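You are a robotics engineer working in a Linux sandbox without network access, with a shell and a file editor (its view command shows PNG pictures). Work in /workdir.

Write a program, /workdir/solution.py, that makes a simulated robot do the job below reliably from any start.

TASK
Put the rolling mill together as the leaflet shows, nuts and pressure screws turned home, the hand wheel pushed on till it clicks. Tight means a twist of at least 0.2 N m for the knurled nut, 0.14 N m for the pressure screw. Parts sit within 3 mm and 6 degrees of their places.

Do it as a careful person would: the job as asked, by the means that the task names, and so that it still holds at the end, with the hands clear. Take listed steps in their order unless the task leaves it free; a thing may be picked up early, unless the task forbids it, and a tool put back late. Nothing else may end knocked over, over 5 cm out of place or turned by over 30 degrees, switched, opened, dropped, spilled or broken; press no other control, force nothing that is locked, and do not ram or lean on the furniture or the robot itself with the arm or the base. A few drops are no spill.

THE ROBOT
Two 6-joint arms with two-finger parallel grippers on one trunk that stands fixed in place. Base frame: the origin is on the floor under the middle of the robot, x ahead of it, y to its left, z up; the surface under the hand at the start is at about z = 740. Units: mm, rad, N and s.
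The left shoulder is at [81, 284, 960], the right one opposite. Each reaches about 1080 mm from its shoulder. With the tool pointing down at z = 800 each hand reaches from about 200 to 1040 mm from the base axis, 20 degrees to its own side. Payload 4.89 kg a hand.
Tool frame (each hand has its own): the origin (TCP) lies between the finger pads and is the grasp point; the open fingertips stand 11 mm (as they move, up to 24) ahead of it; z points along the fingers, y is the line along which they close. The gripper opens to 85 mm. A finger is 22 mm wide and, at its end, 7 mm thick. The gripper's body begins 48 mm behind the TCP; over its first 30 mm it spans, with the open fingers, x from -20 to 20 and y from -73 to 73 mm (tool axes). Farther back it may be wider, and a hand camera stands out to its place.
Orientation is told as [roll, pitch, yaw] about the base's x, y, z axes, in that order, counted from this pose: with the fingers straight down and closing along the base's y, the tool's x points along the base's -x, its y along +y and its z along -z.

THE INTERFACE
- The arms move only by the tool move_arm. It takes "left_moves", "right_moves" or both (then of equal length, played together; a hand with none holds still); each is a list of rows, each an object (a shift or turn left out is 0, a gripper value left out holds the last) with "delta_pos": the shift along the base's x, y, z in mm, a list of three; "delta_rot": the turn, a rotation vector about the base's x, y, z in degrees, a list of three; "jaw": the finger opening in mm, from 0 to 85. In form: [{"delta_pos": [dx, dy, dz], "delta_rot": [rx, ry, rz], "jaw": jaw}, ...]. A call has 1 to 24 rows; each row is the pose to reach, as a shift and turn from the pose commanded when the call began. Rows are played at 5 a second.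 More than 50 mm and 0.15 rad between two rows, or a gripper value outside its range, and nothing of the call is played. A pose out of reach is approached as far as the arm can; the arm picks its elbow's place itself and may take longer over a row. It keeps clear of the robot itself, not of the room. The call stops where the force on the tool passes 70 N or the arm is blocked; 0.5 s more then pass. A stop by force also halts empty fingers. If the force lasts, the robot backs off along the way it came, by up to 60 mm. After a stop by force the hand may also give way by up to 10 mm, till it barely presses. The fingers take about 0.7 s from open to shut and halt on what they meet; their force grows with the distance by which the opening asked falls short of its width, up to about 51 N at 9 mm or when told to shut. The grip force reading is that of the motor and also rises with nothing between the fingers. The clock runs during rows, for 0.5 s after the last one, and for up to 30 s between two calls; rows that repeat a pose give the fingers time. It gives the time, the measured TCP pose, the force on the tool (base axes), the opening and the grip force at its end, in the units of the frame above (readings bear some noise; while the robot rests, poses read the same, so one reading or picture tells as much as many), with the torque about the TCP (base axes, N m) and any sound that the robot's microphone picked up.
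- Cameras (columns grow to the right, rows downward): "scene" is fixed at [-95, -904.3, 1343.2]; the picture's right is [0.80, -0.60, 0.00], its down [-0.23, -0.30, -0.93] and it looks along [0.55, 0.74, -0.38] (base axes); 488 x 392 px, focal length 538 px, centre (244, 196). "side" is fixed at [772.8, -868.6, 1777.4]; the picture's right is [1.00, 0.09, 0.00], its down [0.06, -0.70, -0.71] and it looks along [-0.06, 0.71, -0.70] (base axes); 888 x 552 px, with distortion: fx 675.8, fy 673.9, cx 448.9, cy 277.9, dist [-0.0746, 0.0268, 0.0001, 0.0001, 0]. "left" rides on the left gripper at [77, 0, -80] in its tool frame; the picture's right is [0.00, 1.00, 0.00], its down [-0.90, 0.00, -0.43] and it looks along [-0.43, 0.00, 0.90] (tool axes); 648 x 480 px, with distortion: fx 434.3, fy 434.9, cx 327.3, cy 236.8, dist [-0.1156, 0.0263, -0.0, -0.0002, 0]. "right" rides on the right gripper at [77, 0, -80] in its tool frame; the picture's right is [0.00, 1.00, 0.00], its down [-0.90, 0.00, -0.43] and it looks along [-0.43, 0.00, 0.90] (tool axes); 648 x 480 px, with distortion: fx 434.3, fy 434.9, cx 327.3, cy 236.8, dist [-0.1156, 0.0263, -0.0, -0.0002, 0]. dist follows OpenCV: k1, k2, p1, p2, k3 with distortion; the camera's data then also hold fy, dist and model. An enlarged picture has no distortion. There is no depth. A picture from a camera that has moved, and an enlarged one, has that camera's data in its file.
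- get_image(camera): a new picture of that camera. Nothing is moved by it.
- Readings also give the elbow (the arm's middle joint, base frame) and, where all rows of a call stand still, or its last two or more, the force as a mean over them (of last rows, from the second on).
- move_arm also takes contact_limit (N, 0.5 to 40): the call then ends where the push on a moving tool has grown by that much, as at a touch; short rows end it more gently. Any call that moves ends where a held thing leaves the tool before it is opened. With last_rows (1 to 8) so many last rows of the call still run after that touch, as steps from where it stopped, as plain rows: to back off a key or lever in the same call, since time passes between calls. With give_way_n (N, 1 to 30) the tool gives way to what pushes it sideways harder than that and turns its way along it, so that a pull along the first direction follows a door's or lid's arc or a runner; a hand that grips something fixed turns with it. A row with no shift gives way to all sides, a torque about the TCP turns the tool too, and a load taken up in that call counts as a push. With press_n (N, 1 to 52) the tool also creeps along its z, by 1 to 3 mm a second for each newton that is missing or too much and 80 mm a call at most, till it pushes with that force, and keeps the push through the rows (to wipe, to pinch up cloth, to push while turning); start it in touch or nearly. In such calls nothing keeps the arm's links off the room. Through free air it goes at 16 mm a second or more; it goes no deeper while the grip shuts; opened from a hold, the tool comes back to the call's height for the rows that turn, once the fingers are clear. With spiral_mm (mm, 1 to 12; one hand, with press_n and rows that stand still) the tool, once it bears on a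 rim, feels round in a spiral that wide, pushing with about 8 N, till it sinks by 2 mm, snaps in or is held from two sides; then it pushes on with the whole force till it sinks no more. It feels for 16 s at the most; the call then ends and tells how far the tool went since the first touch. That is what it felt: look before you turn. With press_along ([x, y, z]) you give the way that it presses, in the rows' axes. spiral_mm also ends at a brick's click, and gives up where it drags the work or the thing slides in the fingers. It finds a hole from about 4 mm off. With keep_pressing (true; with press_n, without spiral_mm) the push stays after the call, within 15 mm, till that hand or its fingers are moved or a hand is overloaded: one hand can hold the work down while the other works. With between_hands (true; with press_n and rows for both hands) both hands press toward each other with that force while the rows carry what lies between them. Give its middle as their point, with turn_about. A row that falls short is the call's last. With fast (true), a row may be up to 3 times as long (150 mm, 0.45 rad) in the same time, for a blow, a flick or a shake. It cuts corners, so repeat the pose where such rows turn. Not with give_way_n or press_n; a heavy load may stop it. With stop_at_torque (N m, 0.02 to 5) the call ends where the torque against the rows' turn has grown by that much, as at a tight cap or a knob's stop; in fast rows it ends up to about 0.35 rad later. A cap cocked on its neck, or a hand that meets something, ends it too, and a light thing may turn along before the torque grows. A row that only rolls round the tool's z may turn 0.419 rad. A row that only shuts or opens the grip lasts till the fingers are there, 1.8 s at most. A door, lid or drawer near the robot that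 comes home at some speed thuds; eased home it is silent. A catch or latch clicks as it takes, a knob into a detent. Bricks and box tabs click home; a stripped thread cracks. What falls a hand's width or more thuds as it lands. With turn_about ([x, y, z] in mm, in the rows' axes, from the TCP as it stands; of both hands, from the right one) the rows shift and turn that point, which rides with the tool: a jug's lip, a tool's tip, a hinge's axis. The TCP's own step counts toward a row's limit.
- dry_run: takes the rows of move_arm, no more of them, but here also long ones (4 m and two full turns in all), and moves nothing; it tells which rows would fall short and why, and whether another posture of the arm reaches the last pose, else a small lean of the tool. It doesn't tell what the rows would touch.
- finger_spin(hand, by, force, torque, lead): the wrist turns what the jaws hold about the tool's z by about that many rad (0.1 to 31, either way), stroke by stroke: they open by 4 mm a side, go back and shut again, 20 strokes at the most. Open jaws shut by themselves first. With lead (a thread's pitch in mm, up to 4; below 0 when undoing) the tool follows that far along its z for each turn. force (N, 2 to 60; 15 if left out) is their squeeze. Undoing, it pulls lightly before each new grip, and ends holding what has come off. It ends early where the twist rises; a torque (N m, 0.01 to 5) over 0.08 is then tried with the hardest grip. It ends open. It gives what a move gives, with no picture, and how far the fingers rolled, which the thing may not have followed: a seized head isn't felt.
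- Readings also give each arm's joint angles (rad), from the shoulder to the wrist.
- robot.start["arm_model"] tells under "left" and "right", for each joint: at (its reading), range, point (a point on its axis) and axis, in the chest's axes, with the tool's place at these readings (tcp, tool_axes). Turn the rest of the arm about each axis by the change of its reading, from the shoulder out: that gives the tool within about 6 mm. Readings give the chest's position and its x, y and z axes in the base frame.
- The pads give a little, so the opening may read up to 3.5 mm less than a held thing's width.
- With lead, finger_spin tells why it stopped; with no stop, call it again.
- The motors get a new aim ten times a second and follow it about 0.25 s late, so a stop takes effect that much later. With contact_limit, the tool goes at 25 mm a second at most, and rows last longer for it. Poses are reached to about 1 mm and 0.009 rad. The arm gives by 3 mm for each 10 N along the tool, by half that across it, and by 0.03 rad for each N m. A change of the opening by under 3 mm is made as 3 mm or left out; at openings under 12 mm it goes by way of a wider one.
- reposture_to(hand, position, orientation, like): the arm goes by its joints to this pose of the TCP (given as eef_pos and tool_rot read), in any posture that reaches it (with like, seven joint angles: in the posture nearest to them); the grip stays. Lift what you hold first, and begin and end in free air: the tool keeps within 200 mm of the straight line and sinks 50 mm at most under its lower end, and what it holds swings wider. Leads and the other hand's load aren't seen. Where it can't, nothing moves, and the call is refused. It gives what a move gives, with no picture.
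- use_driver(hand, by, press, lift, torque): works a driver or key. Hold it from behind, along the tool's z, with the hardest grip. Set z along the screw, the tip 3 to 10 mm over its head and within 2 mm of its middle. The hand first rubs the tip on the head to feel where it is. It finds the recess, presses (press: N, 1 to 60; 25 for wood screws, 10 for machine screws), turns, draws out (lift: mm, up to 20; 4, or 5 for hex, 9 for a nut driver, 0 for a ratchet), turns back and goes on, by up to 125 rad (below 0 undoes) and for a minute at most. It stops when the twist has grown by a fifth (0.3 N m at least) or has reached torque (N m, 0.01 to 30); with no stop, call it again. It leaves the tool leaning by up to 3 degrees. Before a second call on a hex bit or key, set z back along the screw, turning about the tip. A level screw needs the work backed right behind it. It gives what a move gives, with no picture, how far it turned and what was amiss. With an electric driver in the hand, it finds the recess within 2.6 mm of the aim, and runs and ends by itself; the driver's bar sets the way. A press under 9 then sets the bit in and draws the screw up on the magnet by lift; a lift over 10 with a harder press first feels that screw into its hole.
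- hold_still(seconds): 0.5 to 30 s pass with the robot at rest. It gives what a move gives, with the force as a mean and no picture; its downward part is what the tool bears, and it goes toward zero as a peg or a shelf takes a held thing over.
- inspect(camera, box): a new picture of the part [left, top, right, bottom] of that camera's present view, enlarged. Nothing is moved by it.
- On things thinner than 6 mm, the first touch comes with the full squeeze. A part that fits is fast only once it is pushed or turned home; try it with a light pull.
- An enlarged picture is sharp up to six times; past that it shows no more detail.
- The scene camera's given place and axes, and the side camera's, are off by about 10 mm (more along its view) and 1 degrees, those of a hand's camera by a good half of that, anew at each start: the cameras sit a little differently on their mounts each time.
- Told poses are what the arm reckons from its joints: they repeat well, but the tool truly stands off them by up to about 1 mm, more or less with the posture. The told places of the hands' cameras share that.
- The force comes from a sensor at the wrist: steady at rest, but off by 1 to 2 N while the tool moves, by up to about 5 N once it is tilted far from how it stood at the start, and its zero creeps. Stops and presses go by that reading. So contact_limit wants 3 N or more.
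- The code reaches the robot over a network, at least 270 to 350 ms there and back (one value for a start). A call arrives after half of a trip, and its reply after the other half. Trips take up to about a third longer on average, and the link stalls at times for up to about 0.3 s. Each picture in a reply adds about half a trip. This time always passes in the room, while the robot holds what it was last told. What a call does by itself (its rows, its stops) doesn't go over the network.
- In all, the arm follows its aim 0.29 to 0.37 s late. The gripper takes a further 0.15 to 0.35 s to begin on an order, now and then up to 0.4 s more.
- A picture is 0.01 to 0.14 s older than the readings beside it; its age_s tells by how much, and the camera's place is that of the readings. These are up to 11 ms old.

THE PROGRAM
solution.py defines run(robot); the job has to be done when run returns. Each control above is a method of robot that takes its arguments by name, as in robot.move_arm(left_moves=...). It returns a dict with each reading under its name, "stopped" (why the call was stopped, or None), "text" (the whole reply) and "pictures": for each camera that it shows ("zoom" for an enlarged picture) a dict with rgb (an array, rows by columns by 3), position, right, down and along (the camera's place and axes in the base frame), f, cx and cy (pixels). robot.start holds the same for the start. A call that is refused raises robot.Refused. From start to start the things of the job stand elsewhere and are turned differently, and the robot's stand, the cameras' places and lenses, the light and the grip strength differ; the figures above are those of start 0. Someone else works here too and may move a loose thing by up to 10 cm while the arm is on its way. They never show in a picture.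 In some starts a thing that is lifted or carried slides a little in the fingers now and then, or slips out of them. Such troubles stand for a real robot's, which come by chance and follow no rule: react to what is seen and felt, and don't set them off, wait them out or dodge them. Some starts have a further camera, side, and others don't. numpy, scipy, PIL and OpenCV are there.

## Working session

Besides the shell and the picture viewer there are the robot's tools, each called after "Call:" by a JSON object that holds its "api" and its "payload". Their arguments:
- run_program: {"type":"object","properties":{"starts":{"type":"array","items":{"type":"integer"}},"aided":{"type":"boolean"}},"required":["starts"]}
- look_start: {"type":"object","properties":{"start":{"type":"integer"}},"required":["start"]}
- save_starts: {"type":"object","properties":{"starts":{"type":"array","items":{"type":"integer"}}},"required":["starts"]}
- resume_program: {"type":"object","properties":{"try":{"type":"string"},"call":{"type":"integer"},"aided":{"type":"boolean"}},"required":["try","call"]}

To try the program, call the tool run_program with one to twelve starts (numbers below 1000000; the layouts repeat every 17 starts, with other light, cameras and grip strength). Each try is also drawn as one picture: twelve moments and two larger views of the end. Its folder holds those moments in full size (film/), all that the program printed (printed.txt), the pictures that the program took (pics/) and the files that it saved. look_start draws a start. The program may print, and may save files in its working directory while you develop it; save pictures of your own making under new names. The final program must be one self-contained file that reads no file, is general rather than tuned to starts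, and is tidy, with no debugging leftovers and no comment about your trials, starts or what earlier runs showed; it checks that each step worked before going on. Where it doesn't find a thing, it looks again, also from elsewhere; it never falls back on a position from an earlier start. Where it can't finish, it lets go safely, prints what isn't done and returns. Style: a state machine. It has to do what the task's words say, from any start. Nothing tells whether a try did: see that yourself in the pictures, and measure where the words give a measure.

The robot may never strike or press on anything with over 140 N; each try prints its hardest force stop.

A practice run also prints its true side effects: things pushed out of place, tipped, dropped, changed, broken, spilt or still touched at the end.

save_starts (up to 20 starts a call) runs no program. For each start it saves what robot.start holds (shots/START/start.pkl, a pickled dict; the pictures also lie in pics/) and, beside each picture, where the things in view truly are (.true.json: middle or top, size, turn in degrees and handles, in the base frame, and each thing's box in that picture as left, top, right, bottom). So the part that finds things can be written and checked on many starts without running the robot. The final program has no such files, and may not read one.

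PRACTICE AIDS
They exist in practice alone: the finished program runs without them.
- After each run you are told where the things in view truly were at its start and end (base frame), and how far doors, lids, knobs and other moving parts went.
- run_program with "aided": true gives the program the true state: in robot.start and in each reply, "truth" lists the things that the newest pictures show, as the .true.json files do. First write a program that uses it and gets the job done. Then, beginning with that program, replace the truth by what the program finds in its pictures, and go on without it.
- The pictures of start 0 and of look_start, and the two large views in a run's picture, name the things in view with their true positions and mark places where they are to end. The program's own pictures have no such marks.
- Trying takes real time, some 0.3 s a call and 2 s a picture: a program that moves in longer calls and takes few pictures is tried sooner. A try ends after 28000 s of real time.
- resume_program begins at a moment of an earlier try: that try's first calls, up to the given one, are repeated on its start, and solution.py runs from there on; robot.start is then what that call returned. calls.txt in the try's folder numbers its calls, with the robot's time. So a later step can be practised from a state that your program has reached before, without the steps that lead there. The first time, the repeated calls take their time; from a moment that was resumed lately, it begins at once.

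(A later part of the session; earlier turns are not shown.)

```bash
cd /workdir && cat src/a_geometry.py src/b_parts.py
```

```text
import contextlib
import copy
import dataclasses
import functools
import itertools
import re
from collections import Counter, namedtuple
from dataclasses import dataclass, field

import cv2
import numpy as np
from scipy.optimize import least_squares
from scipy.spatial import ConvexHull
from scipy.spatial.transform import Rotation

# ---------------------------------------------------------------- geometry

X, Y, Z = np.eye(3)
FAR = 30.0


def pose(x=0.0, y=0.0, z=0.0, roll=0.0, pitch=0.0, yaw=0.0):
    """4x4 transform from a position in mm and angles in degrees."""
    result = np.eye(4)
    result[:3, :3] = Rotation.from_euler("xyz", [roll, pitch, yaw], degrees=True).as_matrix()
    result[:3, 3] = x, y, z
    return result


def twist(step):
    """4x4 transform from a shift in mm and a rotation vector in degrees."""
    result = np.eye(4)
    result[:3, :3] = cv2.Rodrigues(np.radians(np.array(step[3:], float)))[0]
    result[:3, 3] = step[:3]
    return result


def inverse(transform):
    return np.linalg.inv(transform)


def apply(transform, points):
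    return np.asarray(points, float) @ transform[:3, :3].T + transform[:3, 3]


def shifted(transform, shift):
    result = transform.copy()
    result[:3, 3] += shift
    return result


def raised(transform, height):
    return shifted(transform, (0, 0, height))


def difference(start, end):
    """Shift and rotation vector (degrees), in base axes, that lead from one pose to another."""
    turn = Rotation.from_matrix(end[:3, :3] @ start[:3, :3].T).as_rotvec(degrees=True)
    return np.concatenate([end[:3, 3] - start[:3, 3], turn])


def moved(transform, step):
    """The pose after a shift and a turn about its own origin, both in base axes."""
    result = shifted(transform, step[:3])
    result[:3, :3] = twist(step)[:3, :3] @ transform[:3, :3]
    return result


def unit(vectors):
    return vectors / np.maximum(np.linalg.norm(vectors, axis=-1, keepdims=True), 1e-9)


def heading(transform):
    return float(np.degrees(np.arctan2(transform[1, 0], transform[0, 0])))


def angle_between(first, second):
    return float(np.degrees(np.arccos(np.clip(np.dot(first, second), -1, 1))))


class Prism:
    """A convex, counter-clockwise outline drawn out along a coordinate axis."""

    def __init__(self, outline, low, high, axis=2):
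        outline = np.asarray(outline, float)
        count = len(outline)
        bottom, top = (np.roll(np.c_[outline, np.full(count, level)], axis + 1, 1) for level in (low, high))
        up = np.tile(np.eye(3)[axis], (count, 1))
        sides = unit(np.cross(np.roll(bottom, -1, 0) - bottom, up))
        self.normals = np.vstack([sides, up[0], -up[0]])
        self.offsets = np.r_[(sides * bottom).sum(1), high, -low]
        self.corners = np.vstack([bottom, top])
        self.edges = np.stack([np.vstack([bottom, top, bottom]),
                               np.vstack([np.roll(bottom, -1, 0), np.roll(top, -1, 0), top]),
                               np.vstack([sides, sides, sides]),
                               np.vstack([-up, up, np.roll(sides, 1, 0)])], 1)

    def placed(self, transform):
        result = copy.copy(self)
        result.normals = self.normals @ transform[:3, :3].T
        result.offsets = self.offsets + result.normals @ transform[:3, 3]
        result.corners = apply(transform, self.corners)
        result.edges = self.edges @ transform[:3, :3].T
        result.edges[:, :2] += transform[:3, 3]
        return result


def box(x0, x1, y0, y1, z0, z1):
    x0, x1 = sorted((x0, x1))
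    y0, y1 = sorted((y0, y1))
    return Prism([(x0, y0), (x1, y0), (x1, y1), (x0, y1)], z0, z1)


def circle(radius, centre=(0, 0), count=32):
    angles = np.arange(count) * 2 * np.pi / count
    return np.c_[np.cos(angles), np.sin(angles)] * radius + centre


def cylinder(radius, low, high, centre=(0, 0), axis=2, count=32):
    return Prism(circle(radius, centre, count), low, high, axis)


def bar(start, end, radius, half_width):
    """A link with round ends between two pivots in the y-z plane."""
    ends = np.vstack([circle(radius, start, 8), circle(radius, end, 8)])
    return Prism(ends[ConvexHull(ends).vertices], -half_width, half_width, 0)


def mark(outline, level, facing=1, axis=2):
    """Edges of a closed line that lies on a flat face, such as the mouth of a hole."""
    starts = np.roll(np.c_[outline, np.full(len(outline), level)], axis + 1, 1)
    normals = np.tile(facing * np.eye(3)[axis], (len(outline), 1))
    return np.stack([starts, np.roll(starts, -1, 0), normals, normals], 1)


class Shape:
    """A rigid thing: a union of prisms, with points sampled along its edges.

    `plain` prisms hide what lies behind them but have no edges worth matching.
    """

    def __init__(self, prisms, marks=(), plain=(), spacing=2.0):
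        self.prisms = prisms
        solids = list(prisms) + list(plain)
        self.normals = np.vstack([solid.normals for solid in solids])
        self.offsets = np.concatenate([solid.offsets for solid in solids])
        self.first = np.cumsum([0] + [len(solid.offsets) for solid in solids[:-1]])
        self.hulls = [solid.corners for solid in solids]
        self.corners = np.vstack(self.hulls)
        self.low, self.high = self.corners.min(0), self.corners.max(0)
        self.centre = (self.low + self.high) / 2
        self.radius = np.linalg.norm(self.corners - self.centre, axis=1).max()
        self.edges = edges = np.vstack([solid.edges for solid in prisms] + list(marks))
        lengths = np.linalg.norm(edges[:, 1] - edges[:, 0], axis=1)
        counts = np.maximum(1, (lengths / spacing).astype(int))
        index = np.repeat(np.arange(len(edges)), counts)
        share = np.concatenate([(np.arange(count) + 0.5) / count for count in counts])
        start, end, one, other = edges[index].transpose(1, 0, 2)
        points = start + share[:, None] * (end - start)
        keep = np.ones(len(points), bool)
        for probe in (one + other, one - 0.5 * other, other - 0.5 * one):
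            keep &= self.distance(points + 0.1 * probe) > 0
        self.index, self.share = index[keep], share[keep]
        self.points, self.tangents = points[keep], unit(end - start)[keep]
        self.one, self.other = one[keep], other[keep]
        bend = (self.one * self.other).sum(1)
        self.smooth = (bend > 0.85) & (bend < 0.99999)
        probes = np.vstack([self.corners, self.points])
        self.probes = probes[np.unique(np.round(probes / 3), axis=0, return_index=True)[1]]

    def core(self):
        """Some points spread through the inside."""
        points = np.random.default_rng(0).uniform(self.low, self.high, (2000, 3))
        return points[self.distance(points) < -0.5][:120]

    def distance(self, points):
        """Signed distance to the surface; a lower bound outside."""
        return np.maximum.reduceat(points @ self.normals.T - self.offsets, self.first, 1).min(1)

    def nearest(self, points, radii=0.0):
        """The least distance to any of the points, or to balls round them; FAR at most."""
        radii = np.broadcast_to(radii, len(points))
        rough = np.maximum(self.low - points, points - self.high).max(1)
        near = rough - radii < FAR
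        if not near.any():
            return FAR
        return min(FAR, (np.maximum(self.distance(points[near]), rough[near]) - radii[near]).min())

    def gap(self, place, other, other_place):
        """The distance between this shape and another one, each at its place; FAR at most."""
        into = inverse(other_place) @ place
        if np.linalg.norm(apply(into, self.centre) - other.centre) > self.radius + other.radius + FAR:
            return FAR
        return min(other.nearest(apply(into, self.probes)), self.nearest(apply(inverse(into), other.corners)))

    def hides(self, points, eye):
        """Which of the points cannot be seen from the eye."""
        rays = points - eye
        share = np.clip(rays @ (self.centre - eye) / (rays ** 2).sum(1), 0, 1)
        hidden = np.linalg.norm(eye + share[:, None] * rays - self.centre, axis=1) < self.radius
        outside = points[hidden] @ self.normals.T - self.offsets
        slope = (eye @ self.normals.T - self.offsets) - outside
        slope[np.abs(slope) < 1e-9] = 1e-9
        crossing = -outside / slope
        enter = np.maximum.reduceat(np.where(slope < 0, crossing, 0.0), self.first, 1)
        leave = np.minimum.reduceat(np.where(slope > 0, crossing, 1.0), self.first, 1)
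        hidden[hidden] = (np.maximum(enter, 0) < np.minimum(leave, 1)).any(1)
        return hidden

    def visible(self, eye):
        """Indices of the edge points that show from the eye."""
        sight = unit(eye - self.points)
        one, other = (self.one * sight).sum(1), (self.other * sight).sum(1)
        facing = np.where(self.smooth, one * other < 0, np.maximum(one, other) > 0.1)
        index = np.flatnonzero(facing)
        lifted = self.points[index] + 0.15 * (self.one[index] + self.other[index])
        return index[~self.hides(lifted, eye)]


# ---------------------------------------------------------------- the gripper


def fingertip(opening):
    """How far the fingertips stand ahead of the TCP."""
    return np.sqrt(57.15 ** 2 - (opening / 2 - 5.5) ** 2) - 32.5


def pad_shape():
    """The pad of the finger on +y, with its inner face at y = 0 and its tip at z = 0."""
    arc = [(5 * np.cos(angle) - 5, 5 * np.sin(angle) + 6) for angle in np.linspace(0, np.pi / 2, 7)]
    outline = [(-37.5, -11)] + [(z, -x) for z, x in arc[::-1]] + arc + [(-37.5, 11)]
    return Shape([Prism(outline, 0, 6.55, 1)], [np.array([[(11, 1.55, -37.5), (11, 1.55, -5), X, X]])],
                 [box(-7.5, 7.5, 6.55, 12.5, -47.5, -7)], 0.7)


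@functools.cache
def hand_shape(opening, camera=True):
    """The gripper in the tool's frame."""
    inner, tip = opening / 2, fingertip(opening)
    swing = np.radians(29) - np.arcsin((inner - 5.5) / 57.15)
    solids = [box(-15, 15, -24, 24, -70, -50), box(-15, 15, -42, 42, -100, -66), cylinder(39, -150, -94, count=12),
              box(-53, -28, -18, 18, -118, -80)]
    if camera:
        solids += [box(60, 99, -15, 15, -118, -80), box(35, 62, -7, 7, -128, -98)]
    for side in (1, -1):
        knuckle = (side * (30.6 + 32 * np.cos(swing)), 32 * np.sin(swing) - 83.5)
        pivot, heel = (side * (inner + 7.7), tip - 44.5), (side * (inner + 25.7), tip - 51)
        solids += [bar((side * 13.2, -77.5), pivot, 6, 19.5), bar((side * 30.6, -83.5), knuckle, 8, 13.6),
                   bar(knuckle, heel, 6, 13.6), bar(pivot, heel, 6, 9),
                   box(-7.5, 7.5, side * (inner + 6), side * (inner + 13), tip - 45, tip - 7),
                   box(-11, 11, side * inner, side * (inner + 7), tip - 37.5, tip)]
    return Shape(solids, spacing=3)


PAD = pad_shape()

# ---------------------------------------------------------------- the parts

GREEN, BLUE, RED, GOLD, GLARE, DARK, GREY = range(7)


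@dataclass(eq=False)
class Grip:
    """A pose of the tool in a part's frame. Only a `firm` grip will do to fit the part.

    twins: the turns of the part at which the grip can be taken, where that is not at all of them.
    """
    tool: np.ndarray
    width: float
    cost: float
    firm: bool
    twins: list = None


def pinches(point, across, width, toward, tilts, depths=(4,), cost=0.0, firm=True, aside=0.0):
    """Grips that close along `across`, with the fingertips `depths` beyond a point and tilted about that line.

    aside: how far tilted fingers are drawn up along their tips, to pinch a low part with their corners.
    """
    grips = []
    for tilt, depth, flip in itertools.product(tilts, depths, (1, -1)):
        tool = np.eye(4)
        tool[:3, 1], tool[:3, 2] = flip * across, twist(np.r_[0, 0, 0, tilt * across])[:3, :3] @ toward
        tool[:3, 0] = np.cross(tool[:3, 1], tool[:3, 2])
        tool[:3, 3] = point + tool[:3, :3] @ (-aside * np.sign(tool[:3, 0] @ toward), 0, depth - fingertip(width))
        grips.append(Grip(tool, width, cost + min(abs(tilt), 60) / 10 + 0.4 * (depths[0] - depth), firm))
    return grips


def turns(axis, step):
    return [twist(np.r_[0, 0, 0, angle * axis]) for angle in range(0, 360, step)]


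@dataclass(eq=False)
class Kind:
    """What a sort of thing looks like, how it can lie and be held, and which turns leave it the same.

    downs: the directions in its own frame that can point down when it lies on the table.
    spin: the axis about which it looks the same at any angle.
    stand: its pose over the table when it stands in its holder.
    contents: for a holder, the parts that come in it, and where.
    rivals: turns that change it, but leave most of its edges where they were.
    hollow: its inside and outside are told apart by colour alone.
    pushes: poses of the fingertips just short of where they can push it into its seat.
    """
    name: str
    shape: Shape
    colours: tuple
    downs: list = field(default_factory=lambda: [-Z])
    twins: list = field(default_factory=lambda: turns(Z, 180))
    spin: np.ndarray = None
    grips: list = ()
    stand: np.ndarray = None
    contents: list = ()
    rivals: list = ()
    hollow: bool = False
    pushes: list = ()

    def __post_init__(self):
        distinct = {}
        for grip in sorted(self.grips, key=lambda grip: grip.cost):
            distinct.setdefault(min(tuple(np.round(twin @ grip.tool, 2).flat) for twin in self.twins), grip)
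        self.grips = list(distinct.values())
        top = np.array([0, 0, self.shape.high[2] + 3])
        self.pushes = self.pushes or pinches(top, Y, 13, -Z, (0,), (0,)) + pinches(top + 3 * Z, Y, 13, -Z, (20, -20), (0,))
        self.rests = [self.resting(down) for down in self.downs]

    @property
    def sure(self):
        """The score above which it is taken to be there. The round parts in the holders show few of their edges."""
        return 0.5 if self.stand is None else 0.37

    def resting(self, down):
        """Its pose over the table with a direction of its own pointing down."""
        rest = np.eye(4)
        rest[:3, :3] = Rotation.align_vectors([-Z], [down])[0].as_matrix()
        middle = apply(rest, self.shape.centre)
        return shifted(rest, (-middle[0], -middle[1], -apply(rest, self.shape.corners)[:, 2].min()))

    def leanings(self):
        """Poses like the resting ones, spread over all the ways in which it can lean on something."""
        poses, taken = [], np.zeros((1, 3))
        for down in unit(np.vstack([self.downs, np.random.default_rng(0).normal(size=(3000, 3))])):
            if (taken @ down).max() < (0.97 if self.spin is None else 0.995):
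                poses.append(self.resting(down))
                taken = np.vstack([taken, [twin[:3, :3] @ down for twin in self.twins]])
        return [rest for rest in poses if apply(rest, self.shape.centre)[2] < 45]


SLIGHT = (0, 5, -5, 10, -10, 15, -15, 20, -20, 30, -30, 40, -40)
STEEP = (37, -37, 45, -45, 53, -53, 60, -60)
AROUND = range(-165, 181, 15)
FLIPS = [pose(), pose(yaw=180), pose(roll=180), pose(pitch=180)]


def flips(height):
    return [pose(z=height / 2) @ flip @ pose(z=-height / 2) for flip in FLIPS]


def frame_shape():
    solids = [box(-79, 79, -75.8, 107.7, 0, 12.6), box(-29, 29, 68.4, 72.4, 12.6, 23.5),
              box(-29, 29, 99.3, 103.3, 12.6, 23.5)]
    bolts = []
    for a in (1, -1):
        solids += [box(-18.25, 18.25, a * 41.35, a * 62.65, 12.6, 41.7), box(a * 29, a * 33, 68.4, 103.3, 12.6, 23.5),
                   box(a * 52.7, a * 70.9, -16.9, 16.9, 12.6, 55.3), box(a * 57.5, a * 66.5, -10.7, 10.7, 55.3, 71.6)]
        for b in (1, -1):
            stud = (a * 35, b * 52)
            solids += [box(a * 18.25, a * 46.65, b * 41.35, b * 62.65, 12.6, 136.7),
                       cylinder(4, 136.7, 160.3, stud, count=12), cylinder(3, 160.3, 161.3, stud, count=12)]
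            bolts.append(cylinder(9, 12.6, 20.2, (a * 67, b * 62), count=8))
    return Shape(solids, plain=bolts)


def bearing(name, height, groove_above, groove_below, pinch_height):
    xs = -9.45 * np.cos(np.linspace(0, np.pi, 9))
    groove = np.sqrt(np.maximum(9.45 ** 2 - xs ** 2, 0))
    top, bottom = height - groove_above * groove, groove_below * groove
    solids = [Prism([(bottom[i], xs[i]), (top[i], xs[i]), (top[i + 1], xs[i + 1]), (bottom[i + 1], xs[i + 1])],
                    -15, 15, 1) for i in range(8)]
    for a in (1, -1):
        solids += [box(a * 9.45, a * 17.5, -11.55, 11.55, 0, height),
                   box(a * 9.45, a * 22.5, 11.55, 15, 0, height), box(a * 9.45, a * 22.5, -15, -11.55, 0, height)]
    middle = np.array([0, 0, height / 2])
    grips = pinches(pinch_height * Z, Y, 30, -Z, SLIGHT, (5, 3))
    grips += pinches(middle, Y, 30, -Z, AROUND, (6, 2, -2), 3, False)
    for side in (1, -1):
        grips += pinches(middle + 9 * side * Y, X, 45, -side * Y, range(-75, 76, 15), (8, 3, 0), 5, False)
    same_ends = groove_above == groove_below
    return Kind(name, Shape(solids, spacing=1.2), (GOLD, GLARE), [-Z, Y, X] + [Z] * (not same_ends),
                flips(height) if same_ends else turns(Z, 180), grips=grips, rivals=flips(height)[3:] * (not same_ends))


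def roller(name, shaft_end, tip_end):
    sections = [(20, -36, 36), (9, shaft_end, 77), (21.3, 77, 91)] + [(6, tip_end, shaft_end)] * (tip_end < shaft_end)
    shape = Shape([cylinder(*section, axis=1) for section in sections], spacing=1.5)
    grips = pinches(4 * Y, X, 40, -Z, (0, 8, -8, 16, -16, 24, -24), (8,))
    grips += [grip for y in (4, 22, -22) for grip in pinches(y * Y, X, 40, -Z, SLIGHT, (7, 3), 5, y == 4)]
    grips += [grip for y in (50, 56) for grip in pinches(y * Y, X, 18, -Z, (0,), (12, 6), y / 3, False)]
    return Kind(name, shape, (GREY, GLARE, DARK), twins=turns(Y, 10), spin=Y, grips=grips, stand=pose(z=27))


def plate():
    holes = [mark(circle(radius, (x, 0), 16), level, facing) for x, radius in ((-35, 4.75), (0, 5.5), (35, 4.75))
             for level, facing in ((12, 1), (0, -1))]
    grips = pinches(7 * Z, Y, 24, -Z, SLIGHT, (4.5, 3, 1, -1))
    grips += pinches(7 * Z, Y, 24, -Z, (40, -40, 45, -45, 50, -50), (-3, -5), 4, False)
    grips += pinches(6 * Z, Z, 12, -Y, (0, 20, -20), (2, -3), 4, False)
    return Kind("bridge plate", Shape([box(-48, 48, -12, 12, 0, 12)], holes, spacing=1.2), (BLUE,), [-Z, Y],
                flips(12), grips=grips)


def nut():
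    shape = Shape([cylinder(12.4, 4.5, 14), cylinder(11.7, 14, 14.8), cylinder(8.1, 0, 4.5)],
                  [mark(circle(4.35), 14.8), mark(circle(4.35), 0, -1)], spacing=1)
    grips = pinches(9 * Z, Y, 24.8, -Z, (0,), (5.5,))
    grips += pinches(9 * Z, Y, 24.8, -Z, [*SLIGHT[3:], *AROUND], (5, 2.5, 0), 12, False)
    grips += pinches(7.5 * Z, Y, 24.8, Z, STEEP, (3,), 12, False, 8)
    return Kind("knurled nut", shape, (GOLD, GLARE), [-Z, Z, X], turns(Z, 15), Z, grips)


def screw():
    lobes = [cylinder(5.5, 41.4, 51.2, centre, count=12) for centre in circle(12.3, count=10)]
    shape = Shape([cylinder(5, 0, 41.4, count=16), cylinder(13, 41.4, 51.2, count=10), *lobes], spacing=1.2)
    grips = pinches(46.5 * Z, Y, 34, -Z, (0,), (7,))
    grips += pinches(46.5 * Z, Y, 34, -Z, AROUND, (5, 2), 12, False) + pinches(24 * Z, Y, 10, Z, STEEP, (6,), 16, False)
    return Kind("pressure screw", shape, (DARK, GREY), [Z, (1, 0, -0.31)], turns(Z, 36), grips=grips, stand=pose())


def feed_table():
    shape = Shape([box(-24, 24, -25.3, 25.3, 22.5, 25.3), box(-24, 24, 25.3, 28, 22.5, 32.3),
                   box(-24, 24, -28, -25.3, 22.5, 32.3), box(-12, 12, -17, 17, 0, 22.5)], spacing=1.2)
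    grips = [grip for x in (0, 9, -9, 15, -15, 19, -19)
             for grip in pinches((x, 0, 27), Y, 56, -Z, (*SLIGHT, 8, -8, 12, -12), (9,), (x / 12) ** 2)]
    grips += pinches(25 * Z, Y, 56, -Z, AROUND, (6,), 4, False) + pinches(24 * Z, X, 48, -Z, AROUND, (8,), 5, False)
    grips += pinches(9 * Z, Y, 34, Z, STEEP, (4,), 5, False) + pinches(9 * Z, X, 24, Z, STEEP, (2,), 6, False)
    return Kind("feed table", shape, (GREY, GLARE), [-Z, Z, (0, 1, -0.49), (1, 0, -0.53)], grips=grips)


def guard():
    shape = Shape([box(-27.8, 27.8, 9.9, 12.4, 0, 118), box(-25.3, 25.3, -12.4, 9.9, 115.5, 118),
                   box(-27.8, -25.3, -12.4, 9.9, 0, 118), box(25.3, 27.8, -12.4, 9.9, 0, 118)], spacing=1.5)
    grips = pinches((0, 2, 102), X, 55.6, -Z, (*SLIGHT, 50, -50, 60, -60), (8, 3))
    grips += pinches((0, 0, 102), Y, 24.8, -Z, AROUND, (8,), 6, False)
    grips += pinches((0, 0, 75), X, 55.6, -Z, AROUND, (6, 1), 4, False)
    return Kind("gear guard", shape, (GOLD, GLARE), [-Z, Y, -Y, X, -X, Z], [pose()], grips=grips,
                rivals=flips(118)[1:], hollow=True)


def wheel():
    outer, bevel, inner = (circle(radius, count=36) for radius in (47, 45, 39))
    solids = [cylinder(13, -5, 14, axis=1)]
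    for i, j in zip(range(-1, 35), range(36)):
        solids += [Prism([inner[i], bevel[i], bevel[j], inner[j]], -7, 7, 1),
                   Prism([bevel[i], outer[i], outer[j], bevel[j]], -5, 5, 1)]
    bore = [mark(circle(6.25), 14, 1, 1), mark(circle(6.25), -5, -1, 1)]
    grips = pinches(43 * Z, Y, 14, -Z, (0,), (14, 6)) + pinches(43 * Z, Y, 14, -Z, (20, -20), (8,), 3)
    for angle, side in itertools.product((45, 38, 52), (Y, -Y)):
        outward = pose(pitch=angle)[:3, 2]
        between_spokes = pinches(43 * outward, outward, 10, side, STEEP, (3,), 6, aside=7)
        grips += [dataclasses.replace(grip, twins=turns(Y, 90)) for grip in between_spokes]
    pushes = [Grip(pose(y=-15, roll=-90 - tilt) @ pose(0, 6, 5 - fingertip(13), yaw=yaw), 13, 0, False)
              for tilt in (45, 35, 55) for yaw in (-90, 90)]
    return Kind("hand wheel", Shape(solids, bore, spacing=1.5), (RED,), [-Y, Y, -Z], turns(Y, 10), Y, grips, pose(z=52.2),
                pushes=pushes)


FRAME = Kind("frame", frame_shape(), (BLUE,), twins=[pose()])
SADDLE = bearing("saddle bearing", 20, True, False, 10)
DOUBLE = bearing("double bearing", 40.5, True, True, 28)
ARCH = bearing("arch bearing", 32, False, True, 26)
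LONG_ROLLER = roller("long roller", -82, -99)
SHORT_ROLLER = roller("short roller", -70, -70)
PLATE, NUT, SCREW, FEED_TABLE, GUARD, WHEEL = plate(), nut(), screw(), feed_table(), guard(), wheel()
PARTS = [SADDLE, DOUBLE, ARCH, LONG_ROLLER, SHORT_ROLLER, PLATE, NUT, SCREW, FEED_TABLE, GUARD, WHEEL]

RIBS = [box(x + a * 19, x + a * 23, -30, 30, 7, 12) for x in (43, -43) for a in (1, -1)]
HOLDERS = [
    Kind("roller cradle", Shape([box(-74.5, 74.5, -49.7, 49.7, 0, 7), *RIBS]), (GOLD, GREY, GLARE, DARK), twins=[pose()],
         contents=[(LONG_ROLLER, pose(-43, 0, 27)), (SHORT_ROLLER, pose(43, 0, 27))]),
    Kind("wheel stand", Shape([box(-45, 45, -30, 30, 0, 5), box(-40, 40, 8, 18, 5, 29), box(-40, 40, -18, -8, 5, 29)]),
         (GOLD, RED), twins=[pose()], contents=[(WHEEL, pose(z=52.2))]),
    Kind("screw block", Shape([box(-18, 18, -55, 55, 0, 20)]), (GOLD, DARK, GREY),
         contents=[(SCREW, pose(y=36)), (SCREW, pose(y=-36))]),
]

LEAFLET = Kind("leaflet", Shape([Prism([(0, 0), (263, 154), (0, 195)], -212, 212, 1)], spacing=8),
               (BLUE, RED, GOLD, GLARE, DARK, GREY), twins=[pose()])

# What stands round the bench, in the frame's coordinates: the table top, two walls and a window sill.
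GREEN_TOP = Shape([box(x, x + 106, y, y + 112, -1, 0) for x in range(-228, 408, 106) for y in range(-596, 524, 112)],
                  spacing=500)
TABLE = Shape([box(-250, 445, -1500, 550, -60, 0)], spacing=100)
ROOM = Shape([box(-1200, 600, 548, 700, -60, 1200), box(443, 600, -1500, 700, -60, 1200),
              box(-1200, -395, 487, 560, 258, 294)], spacing=100)
# The wrist, with its housings, gives the sill a wider berth.
BERTH = Shape([box(-1200, -375, 445, 560, 240, 310)], spacing=100)
# The robot's own stand, in the base frame.
STAND = Shape([box(-200, 180, -600, 600, 0, 800)], spacing=100)

# ---------------------------------------------------------------- the leaflet

Thread = namedtuple("Thread", "lead length torque")


@dataclass(eq=False)
class Step:
    """One part and its seat in the frame's coordinates.

    way: the direction in which it goes in; entry: how far before the seat it can first touch the mill;
    rim: how far before the seat it has to find its guide; slack: how far it may slide home by itself.
    """
    kind: Kind
    seat: np.ndarray
    entry: float
    rim: float
    slack: float = 0.0
    thread: Thread = None
    way: np.ndarray = field(default_factory=lambda: -Z)

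    @property
    def clicks(self):
        return self.kind is WHEEL

    @property
    def guided(self):
        """So near to its seat the part has surely found its guide."""
        if self.thread:
            return (self.thread.length + self.rim) / 2
        return self.rim / 2 if self.clicks else self.slack + 3

    def leaving(self, tool):
        """The pose to which the open hand draws back from the seat."""
        return raised(tool, self.entry + 10) if self.way[2] else tool @ pose(z=-50)


def leaflet():
    sides = (52, -52)
    return [
        *(Step(SADDLE, pose(0, y, 42), 120, 95, 14) for y in sides),
        Step(LONG_ROLLER, pose(z=62), 120, 20),
        *(Step(DOUBLE, pose(0, y, 62), 100, 75, 2) for y in sides),
        Step(SHORT_ROLLER, pose(z=102.6), 80, 20),
        *(Step(ARCH, pose(0, y, 102.8), 59, 35, 3) for y in sides),
        *(Step(PLATE, pose(0, y, 137), 25, 25) for y in sides),
        *(Step(NUT, pose(x, y, 149), 13, 13, thread=Thread(1.25, 9.4, 0.3)) for x in (35, -35) for y in sides),
        *(Step(SCREW, pose(0, y, 134.5), 30, 15, thread=Thread(1.25, 7.7, 0.21)) for y in sides),
        *(Step(FEED_TABLE, pose(x, 0, 56), 110, 16) for x in (62, -62)),
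        Step(GUARD, pose(0, 85.8, 14), 175, 10),
        Step(WHEEL, pose(0, -96, 62), 18, 18, way=Y),
    ]
```

```bash
cd /workdir && cat src/g_plan.py src/h_crew.py
```

```text
# ---------------------------------------------------------------- planning

# The tool's pose and opening for taking a thing, and the angle by which the closing fingers turn it.
Pick = namedtuple("Pick", "cost tool opening skew")
# The tool's pose with the part in its seat, the part's turn and lean there, and how far before that it is let go.
Seating = namedtuple("Seating", "cost tool turn drop")
# A part's place on the table, and the pose from which it is let go to get there.
Goal = namedtuple("Goal", "cost rest release")
# `goal` is None for the seat in the mill.
Plan = namedtuple("Plan", "hand thing grip pick goal")

STAND_OFF = 60.0
# How much the fingers open to leave a part on the table.
LET_GO = 12


def effort(tool, angles):
    """How unhandy a posture is: a tilted tool, a stretched arm, a wrist near the end of its turn."""
    return (angle_between(tool[:3, 2], -Z) / 12 + 6 * max(0.0, 0.6 - angles[2]) + 0.2 * abs(angles[5])
            + 2 * max(0.0, abs(angles[5]) - 2.5))


@functools.cache
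def clears_own_part(kind, grip):
    return hand_shape(round(grip.width + 6)).gap(grip.tool, kind.shape, np.eye(4)) > 1.5


@functools.cache
def takings(kind, grip):
    """The resting faces from which a grip can take a part, on a bare table."""
    if not clears_own_part(kind, grip):
        return set()
    corners = hand_shape(round(grip.width)).corners
    return {index for index, rest in enumerate(kind.rests) for tool in (rest @ twin @ grip.tool for twin in kind.twins)
            if tool[2, 2] < -0.45 and apply(tool, corners)[:, 2].min() > 2}


def tipped_poses(kind, lying, axis):
    """A lying part as it is tipped about an axis, for as long as it would fall back: (angle, pose) pairs."""
    corners, weight = kind.shape.corners, kind.shape.core.mean(0)
    yield 0, lying
    for angle in range(5, 60, 5):
        tipped = twist(np.r_[0, 0, 0, angle * axis]) @ lying
        pivot = corners[np.argmin(apply(tipped, corners)[:, 2])]
        if np.cross(axis, apply(tipped, weight) - apply(tipped, pivot))[2] < 2:
            return
        yield angle, shifted(tipped, apply(lying, pivot) * (1, 1, 0) - apply(tipped, pivot))


@functools.cache
def leavings(kind, grip):
    """The goal for each resting face on which a grip can leave a part, on a bare table.

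    Where the hand would meet the table first, the part is let fall or tip over a little.
    """
    corners = np.vstack([hand_shape(round(grip.width + more)).corners for more in (0, LET_GO)])
    goals = {}
    for (index, rest), twin in itertools.product(enumerate(kind.rests), kind.twins):
        forward = (rest @ twin @ grip.tool)[:3, 2]
        for angle, tipped in tipped_poses(kind, rest @ twin, unit(np.cross(Z, forward))) if forward[2] < 0.3 else ():
            tool = tipped @ grip.tool
            fall = max(0.0, 4.5 - apply(tool, corners)[:, 2].min())
            cost = angle / 5 + fall / 2 + angle_between(tool[:3, 2], -Z) / 12
            if tool[2, 2] < -0.55 and fall < 8 and (index not in goals or cost < goals[index].cost):
                goals[index] = Goal(cost, rest @ twin, raised(tipped, fall))
    return goals


class Planner:
    """Chooses the arm and the grip for a step, with a stop on the table where no single grip will do.

    whim: how much chance weighs in the choice, so that a step that went wrong is tried in another way.
    """

    def __init__(self, bench, step, whim=0.0):
        self.bench, self.step, self.whim = bench, step, whim
        self.way = bench.frame.place[:3, :3] @ step.way
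        self.seatings, self.dead_ends = {}, set()

    def handiest(self, hand, options, appraise):
        """The cheapest of (tool, detail) options, as (cost, tool, detail, result), or None.

        appraise(tool, detail) gives a further cost and a result, or None where the option won't do.
        """
        reachable = [(effort(tool, angles) + self.whim * self.bench.random.random(), tool, detail)
                     for tool, detail in options if tool[2, 2] < -0.3 and (angles := hand.joints(tool)) is not None]
        best = None
        for cost, tool, detail in sorted(reachable, key=lambda option: option[0]):
            if best is not None and cost >= best[0] - 0.2:
                break
            found = appraise(tool, detail)
            if found is not None and (best is None or cost + found[0] < best[0]):
                best = cost + found[0], tool, detail, found[1]
        return best

    def room(self, hand, tools, opening, margin, but=()):
        """The least gap round the gripper over some poses; None if that is too small or the arm can't take them."""
        least = FAR
        for tool in tools:
            angles = hand.joints(tool)
            if angles is None or self.bench.arm_room(hand, angles) < 3 * margin:
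                return None
            least = min(least, self.bench.room_round(hand_shape(round(opening)), tool, but),
                        self.bench.room_from_other_arm(hand, angles, parked=True) - 20)
            if least < margin:
                return None
        return least

    def pick(self, hand, thing, grip, skew=0, margin=3.0, twins=None):
        """The best way to take a thing with a grip, or None."""
        shape, slant = thing.kind.shape, np.radians(abs(skew))
        opening = min(85, round(grip.width / np.cos(slant) + 36 * np.tan(slant) + 8 + 2 * margin))
        turned = thing.turned(skew)

        def appraise(tool, _):
            if self.bench.height(hand_shape(round(grip.width)), tool) < 0.65 * margin:
                return None
            if skew and hand_shape(opening).gap(tool, shape, thing.place) < 2:
                return None
            ways = [tool, tool @ pose(z=-STAND_OFF), tool @ pose(z=-20), raised(tool, 40)]
            room = self.room(hand, ways, opening, margin, [thing])
            return None if room is None else (0.3 * max(0.0, 8 - room), None)

        if not clears_own_part(thing.kind, grip) or skew and self.bench.room_round(shape, turned, [thing]) < 2:
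            return None
        twins = twins or grip.twins or thing.kind.twins
        best = self.handiest(hand, [(turned @ twin @ grip.tool, None) for twin in twins], appraise)
        return best and Pick(best[0], best[1], opening, skew)

    def push(self, thing):
        """The hand and the pick with which the fingertips can best push a thing into its seat, or None."""
        options = [(hand, pick) for hand in self.bench.hands for push in thing.kind.pushes
                   if (pick := self.pick(hand, thing, push, margin=1.0))]
        return min(options, key=lambda option: option[1].cost, default=None)

    def seating(self, hand, held, width, margin=1.8):
        """The best way to bring a part, held at a place in the tool's frame, to its seat, or None."""
        step, seat = self.step, self.bench.frame.place @ self.step.seat

        def appraise(tool, _):
            backs = np.linspace(step.slack, step.entry + 10, int(step.entry / 20) + 2)
            ways = [shifted(tool, -back * self.way) for back in backs] + [step.leaving(tool)]
            room = self.room(hand, ways, width + 8, margin)
            if room is None:
                return None
            drop = step.slack
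            while drop > 0 and self.room(hand, [shifted(tool, (1 - drop) * self.way)], width + 8, margin):
                drop -= 1
            return 0.3 * max(0.0, 8 - room) + 0.1 * drop, drop

        side = inverse(seat)[:3, :3] @ unit(np.cross(Z, hand.base - seat[:3, 3]))
        for lean in (0, 1, 2, 3, 4) if step.thread else (0,):
            tipped = pose(z=step.rim) @ twist(np.r_[0, 0, 0, lean * side]) @ pose(z=-step.rim)
            options = [(seat @ tipped @ twin @ inverse(held), tipped @ twin) for twin in step.kind.twins]
            best = self.handiest(hand, options, appraise)
            if best:
                return Seating(best[0] + 3 * lean, *best[1:])
        return None

    def seating_for(self, hand, grip):
        """The seating for a grip. A threaded part may be set in with any grip, and gripped anew to be turned."""
        if (hand, grip) not in self.seatings:
            fit = (grip.firm or self.step.thread) and clears_own_part(self.step.kind, grip)
            self.seatings[hand, grip] = self.seating(hand, inverse(grip.tool), grip.width) if fit else None
        return self.seatings[hand, grip]

    def direct(self, things, **leeway):
        """The cheapest plan that takes one of the things straight to its seat, or None."""
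        best, least = None, np.inf
        for grip, hand, thing in itertools.product(self.step.kind.grips, self.bench.hands, things):
            if grip.cost >= least - 0.5:
                break
            seating = self.seating_for(hand, grip)
            pick = seating and grip.cost + seating.cost < least - 0.3 and self.pick(hand, thing, grip, **leeway)
            if pick and grip.cost + seating.cost + pick.cost < least:
                best, least = Plan(hand, thing, grip, pick, None), grip.cost + seating.cost + pick.cost
        return best

    def stages(self):
        """The stops on the table that lead to a grip which fits the part: (grip, goal) pairs, last stop first."""
        kind, stages = self.step.kind, []
        faces, known = set(), set()
        for grip in kind.grips:
            if takings(kind, grip) - faces and any(self.seating_for(hand, grip) for hand in self.bench.hands):
                faces |= takings(kind, grip)
        while faces:
            known |= faces
            stage = [(grip, goal) for grip in kind.grips for index, goal in leavings(kind, grip).items() if index in faces]
            stages.append(sorted(stage, key=lambda pair: pair[0].cost + pair[1].cost))
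            faces = {index for grip, _ in stage for index in takings(kind, grip)} - known
        return stages

    def free_spots(self, hand, thing):
        """Bare spots on the table, the best for a hand to work at first."""
        radius = thing.kind.shape.radius + 22
        clearing = Shape([cylinder(radius, 1, 60, count=10)], spacing=10)
        spots = apply(self.bench.frame.place, [(x, y, 0) for x in np.linspace(radius - 235, 160, 9)
                                               for y in range(-480, 421, 30)])
        shared = np.array([560, hand.sign * 90, self.bench.level])
        for spot in sorted(spots, key=lambda spot: np.linalg.norm(spot - shared)):
            place = pose(*spot)
            if (self.bench.room_round(clearing, place) > 0
                    and FRAME.shape.gap(self.bench.frame.place, clearing, place) > 15):
                yield spot

    def set_down(self, hand, thing, grip, goal, stage=None):
        """A goal moved to where a hand can leave a thing so, and from where it can go on to the stage after; or None."""
        others = [other for other in self.bench.things if other is not thing]

        def appraise(_, spot):
            there = Thing(thing.kind, spot @ goal.rest)
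            with self.bench.supposing(others):
                if not self.pick(hand, Thing(thing.kind, spot @ goal.release), grip, twins=[pose()]):
                    return None
            with self.bench.supposing([*others, there]):
                fine = stage is None or (self.advance([there], stage - 1) if stage else self.direct([there]))
            return (0, None) if fine else None

        for point in itertools.islice(self.free_spots(hand, thing), 0, 30, 3):
            spots = [pose(*point, yaw=yaw) for yaw in range(0, 360, 15)]
            best = self.handiest(hand, [(spot @ goal.release @ grip.tool, spot) for spot in spots], appraise)
            if best:
                return Goal(best[0], best[2] @ goal.rest, best[2] @ goal.release)
        return None

    def advance(self, things, stage, **leeway):
        """A plan that takes one of the things to a stop of the given stage, or None."""
        for (grip, goal), hand, thing in itertools.product(self.stages[stage], self.bench.hands, things):
            if (hand, grip, stage) not in self.dead_ends and (pick := self.pick(hand, thing, grip, **leeway)):
                if placed := self.set_down(hand, thing, grip, goal, stage):
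                    return Plan(hand, thing, grip, pick, placed)
                self.dead_ends.add((hand, grip, stage))
        return None

    def relay(self, things, **leeway):
        """A plan that brings one of the things nearer to a pose from which it can be fitted, or None."""
        return next(filter(None, (self.advance(things, stage, **leeway) for stage in range(len(self.stages)))), None)

    def put_aside(self, hand, thing, grip):
        """Any free place on the table for a thing that a hand holds, or None. What comes in a holder stays there."""
        goals = sorted(leavings(thing.kind, grip).values(), key=lambda goal: goal.cost) if thing.kind.stand is None else ()
        return next(filter(None, (self.set_down(hand, thing, grip, goal) for goal in goals)), None)

    def make_room(self, things):
        """A plan that takes a loose neighbour away from one of the things, or None."""
        for thing, other in itertools.product(things, self.bench.things):
            gap = thing.kind.shape.gap(thing.place, other.kind.shape, other.place)
            if other.loose and other not in things and gap < FAR:
                for grip, hand in itertools.product(other.kind.grips, self.bench.hands):
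                    pick = self.pick(hand, other, grip)
                    goal = self.put_aside(hand, other, grip) if pick else None
                    if goal is not None:
                        return Plan(hand, other, grip, pick, goal)
        return None

    def plans(self, things):
        """Plans, or None in their place, from the roomiest to the tightest."""
        yield self.direct(things)
        yield self.relay(things)
        for skew in (15, -15, 28, -28, 40, -40):
            yield self.relay(things, skew=skew)
        yield self.make_room(things)
        yield self.direct(things, margin=1.0)
        yield self.relay(things, margin=1.0)

    def plan(self, things):
        return next(filter(None, self.plans(things)), None)

    def turning(self):
        """The hand, the grip and the seating with which a threaded part can best be turned, or None."""
        options = [(hand, grip, seating) for hand in self.bench.hands for grip in self.step.kind.grips
                   if grip.firm and (seating := self.seating_for(hand, grip))]
        return min(options, key=lambda option: option[2].cost, default=None)




# ---------------------------------------------------------------- moving about and looking

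# Spots, in the frame's coordinates, round which the cameras see all of the bench.
SURVEY = [(-120, 420, 0), (130, 420, 0), (130, 200, 0), (-130, 200, 0),
          (-130, -40, 0), (130, -40, 0), (130, -350, 0), (-120, -350, 0)]
# A part that is seen so near to its seat, in mm, is home.
HOME = 2.2


class Hold:
    """A part in the fingers, as the hand's camera sees it. `place` is in the tool's frame."""

    SLIDE = (3, 0.5, 3, 1, 5, 2)

    def __init__(self, hand, bench, shape, places):
        """Begin with a part that is gripped but still rests, near one of some places."""
        self.hand, self.bench, self.shape, self.width = hand, bench, shape, hand.opening
        picture = hand.look()
        place, support = max((settle(picture, shape, place, blockers=bench.solids()) for place in places),
                             key=lambda pair: pair[1])
        self.place, self.misfit = inverse(picture.tool) @ places[0], np.eye(4)
        if support > 0.35:
            self.place = inverse(picture.tool) @ place
            self.misfit = inverse(self.place) @ self.fit(picture, self.place)[0]
        note("held", support, difference(places[0], place), difference(self.place, self.place @ self.misfit))

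    @property
    def lasts(self):
        return abs(self.hand.opening - self.width) < 4

    def fit(self, picture, place):
        found, support = settle(picture, self.shape, picture.tool @ place, self.SLIDE, (3, 2, 1.2, 0.7, 0.5),
                                self.bench.solids(), picture.tool)
        return inverse(picture.tool) @ found, support

    def follow(self, picture):
        """Note how the part has slid. Returns how much, in mm or degrees."""
        expected = self.place @ self.misfit
        seen, support = self.fit(picture, expected)
        shifts = grid(picture.tool[:3, 0], picture.tool[:3, 2], 14, 1)
        pad = fingertip(self.width) - 8
        swung = [picture.tool @ pose(z=pad, pitch=angle) @ pose(z=-pad) @ expected for angle in range(-24, 25, 6)]
        rough = sorted((best_shift(picture, self.shape, place, shifts, blockers=()) for place in swung),
                       key=lambda pair: -pair[0])
        for _, place in rough[:3]:
            other, other_support = self.fit(picture, inverse(picture.tool) @ place)
            if other_support > support + 0.06:
                seen, support = other, other_support
        change = difference(expected, seen)
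        slide = max(np.linalg.norm(change[:3]), 0.6 * np.linalg.norm(change[3:]))
        note("hold", support, change)
        if support < 0.35 or slide < 0.7:
            return 0.0
        self.place = seen @ inverse(self.misfit)
        return slide


class Crew:
    """Both arms as they move over the bench and keep its map up to date."""

    def __init__(self, hands, bench):
        self.hands, self.bench = hands, bench

    def drive(self, hand, target, jaw=None, load=None):
        """Take a clear way to a pose. Returns whether there was one."""
        cramped = jaw is not None and jaw > hand.opening + 3 and self.bench.room(hand, hand.angles, jaw) < 8
        path = self.bench.route(hand, target, hand.opening if cramped else max(jaw or 0, hand.opening), load)
        if path is None:
            return False
        stop = hand.follow(path, jaw=None if cramped else jaw)
        if stop:
            raise Trouble(f"the {hand.side} arm was stopped on its way: {stop}")
        if cramped:
            hand.set_jaw(jaw)
        return True

    def park(self, hand):
        if np.linalg.norm(difference(hand.tool, hand.parking)) > 10 and not self.drive(hand, hand.parking):
            raise Trouble(f"the {hand.side} arm has no clear way back")

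    def travel(self, hand, target, jaw=None, load=None):
        self.park(self.bench.other(hand))
        if not self.drive(hand, target, jaw, load):
            raise Trouble(f"the {hand.side} arm has no clear way")

    def view(self, hand, point, distance, elevation, bearing_angle, jaw=85, but=()):
        """A picture of a point from about the wished direction, or None."""
        self.park(self.bench.other(hand))
        for tool in itertools.islice(self.bench.viewpoints(hand, point, distance, elevation, bearing_angle, but), 8):
            if self.drive(hand, tool, jaw):
                return hand.look()
        return None

    def nearer_first(self, point):
        return sorted(self.hands, key=lambda hand: np.linalg.norm(point - hand.base - hand.sign * 60 * Y))

    def glance(self, point, distance, elevation=64, bearing_angle=0, but=()):
        """A picture of a point from either hand, or None."""
        pictures = (self.view(hand, point, distance, elevation, bearing_angle, but=but) for hand in self.nearer_first(point))
        return next((picture for picture in pictures if picture), None)

    def examine(self, kind, place, hand):
        """Pictures of a thing, first from where most of it shows, with a given hand if that can be done."""
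        centre, shape, solids = apply(place, kind.shape.centre), kind.shape, self.bench.solids()

        def shown(direction):
            eye = apply(pose(*centre, yaw=direction[1]) @ pose(pitch=90 + direction[0]), -250 * Z)
            points = apply(place, shape.points[shape.visible(apply(inverse(place), eye))])
            hidden = [other.hides(apply(inverse(at), points), apply(inverse(at), eye)) for other, at in solids]
            return 1 - np.any(hidden, 0).mean() - abs(direction[1]) / 900

        directions = sorted(itertools.product((56, 44), range(-100, 101, 25)), key=shown, reverse=True)
        while directions:
            best = directions[0]
            directions = [direction for direction in directions if abs(direction[1] - best[1]) > 40]
            picture = (self.view(hand, centre, 230, *best, but=self.bench.things)
                       or self.glance(centre, 260, *best, self.bench.things))
            if picture:
                yield picture

    def place_leaflet(self):
        """The leaflet stands loose behind the frame, where the hands have to keep clear of it."""
        frame, level = self.bench.frame, self.bench.level
        places = [frame.place @ pose(x=190, yaw=yaw) for yaw in np.arange(-21, 22, 1.5)]
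        for elevation, bearing_angle in ((56, 0), (44, -30), (44, 30)):
            picture = self.glance(apply(frame.place, (200, 0, 60)), 540, elevation, bearing_angle, self.bench.things)
            seen = picture and find_large(Sighting(picture, level, [frame]), LEAFLET, places, grid(X, Y, 240, 4))
            if seen and seen.score > 0.4:
                note("leaflet", (inverse(frame.place) @ seen.place)[:3, 3], heading(seen.place), seen.score)
                self.bench.leaflet.place = pose(*seen.place[:2, 3], level, yaw=heading(seen.place))
                return

    def frame_in(self, picture, part):
        """The frame's place as one picture shows it, which is free of the arm's own small errors there."""
        frame = self.bench.frame
        blockers = [*self.bench.solids([frame]), part]
        place, support = settle(picture, FRAME.shape, frame.place, FRAME_PLAY, (2.5, 1.5, 1, 0.7), blockers)
        return place if support > 0.3 else frame.place

    def find_in_seat(self, step, hand):
        """How far short of its seat a part that is not on the map stands, or None where it is not seen there."""
        kind, best = step.kind, (0.0, None)
        spread = np.r_[0.4 + 3 * np.abs(step.way), 1, 1, 8 if step.thread else 1]
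        for picture in itertools.islice(self.examine(kind, self.bench.frame.place @ step.seat, hand), 3):
            frame = self.frame_in(picture, (kind.shape, self.bench.frame.place @ step.seat))
            sighting, seat, way = self.sighting(picture), frame @ step.seat, frame[:3, :3] @ step.way
            for back in np.arange(0, step.rim + 1, 4):
                for yaw in (0, 12, 24) if kind is SCREW else (0,):
                    seen = sighting.judge(kind, shifted(seat, -back * way) @ pose(yaw=yaw), spread)
                    best = max(best, (seen.score, difference(seen.place, seat)[:3] @ way), key=lambda pair: pair[0])
                if best[0] > 0.65 and abs(best[1]) < HOME:
                    break
            note("seat", *best)
            if best[0] > 0.45 and abs(best[1]) < HOME:
                break
        return best[1] if best[0] > 0.36 else None

    def sighting(self, picture):
        top = picture.silhouette(GREEN_TOP, self.bench.frame.place)
        return Sighting(picture, self.bench.level, self.bench.things, ~top)

    def refresh(self, picture, kinds, upright=True):
        """Drop what a picture shows to be gone and add what is new. Returns the spots that stay unexplained."""
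        sighting = self.sighting(picture)
        for thing in [thing for thing in self.bench.things if thing.loose]:
            shown, match = sighting.colour_match(thing.kind, thing.place, thing)
            if shown < 0.6:
                continue
            seen = sighting.reconsider(thing, sighting.judge(thing.kind, thing.place, but=thing), kinds, upright)
            if seen.score > seen.kind.sure and (seen.score > thing.score - 0.1 or thing.kind.hollow):
                thing.kind, thing.place, thing.score = seen.kind, seen.place, seen.score
                sighting.account_for(thing)
            elif seen.score < 0.3 and match < 0.55:
                self.bench.things.remove(thing)
                del sighting.masks[thing]
        found, spots = sighting.discover(kinds, upright)
        self.bench.things += found
        return spots
```

Call:
{"api": "resume_program", "payload": {"try": "026_start2", "call": 446}}

```text
start 2: the program ran to its end; ended at 2216 s after 102 calls; force stops 0; side effects: none; picture: runs/031_start2/film.png
truly, at the start (base frame, mm): saddle bearing middle [664.0, 157.0, 750.0], turned -90.0 degrees; saddle bearing middle [634.0, 243.0, 750.0], turned -97.0 degrees; double bearing middle [952.0, 69.0, 760.0], turned -160.0 degrees; double bearing middle [729.0, 426.0, 760.0], turned 59.0 degrees; arch bearing middle [932.0, 243.0, 756.0], turned -72.0 degrees; arch bearing middle [798.0, 276.0, 756.0], turned -76.0 degrees; long roller middle [807.0, -189.0, 768.0], turned 0.0 degrees; short roller middle [893.0, -174.0, 768.0], turned -180.0 degrees; bridge plate middle [616.0, 479.0, 746.0], turned 41.0 degrees; bridge plate middle [794.0, 566.0, 746.0], turned -109.0 degrees; feed table middle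 [694.0, -90.0, 756.0], turned -2.0 degrees; feed table middle [668.0, -367.0, 756.0], turned 75.0 degrees; gear guard middle [817.0, 366.0, 799.0], turned 73.0 degrees; knurled nut middle [923.0, -4.0, 747.0], turned -78.0 degrees; knurled nut middle [636.0, 349.0, 747.0], turned -131.0 degrees; knurled nut middle [861.0, -24.0, 747.0], turned 46.0 degrees
truly, at the end (base frame, mm): saddle bearing middle [800.0, 48.0, 792.0], turned -90.0 degrees; saddle bearing middle [800.0, 152.0, 792.0], turned -90.0 degrees; double bearing middle [800.0, 48.0, 822.0], turned 90.0 degrees; double bearing middle [800.0, 153.0, 822.0], turned 90.0 degrees; arch bearing middle [800.0, 48.0, 859.0], turned -90.0 degrees; arch bearing middle [800.0, 152.0, 859.0], turned -90.0 degrees; long roller middle [800.0, 97.0, 802.0], turned 0.0 degrees; short roller middle [800.0, 110.0, 843.0], turned 0.0 degrees; bridge plate middle [800.0, 152.0, 883.0], turned 90.0 degrees; bridge plate middle [800.0, 48.0, 883.0], turned -90.0 degrees; feed table middle [862.0, 100.0, 812.0], turned 90.0 degrees; feed table middle [738.0, 100.0, 812.0], turned -90.0 degrees; gear guard middle [800.0, 185.0, 813.0], turned -90.0 degrees; knurled nut middle [765.0, 48.0, 896.0], turned -127.0 degrees; knurled nut middle [835.0, 152.0, 896.0], turned -145.0 degrees; knurled nut middle [765.0, 152.0, 896.0], turned -131.0 degrees
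drop hand w; The rolling mill is put together.;
```

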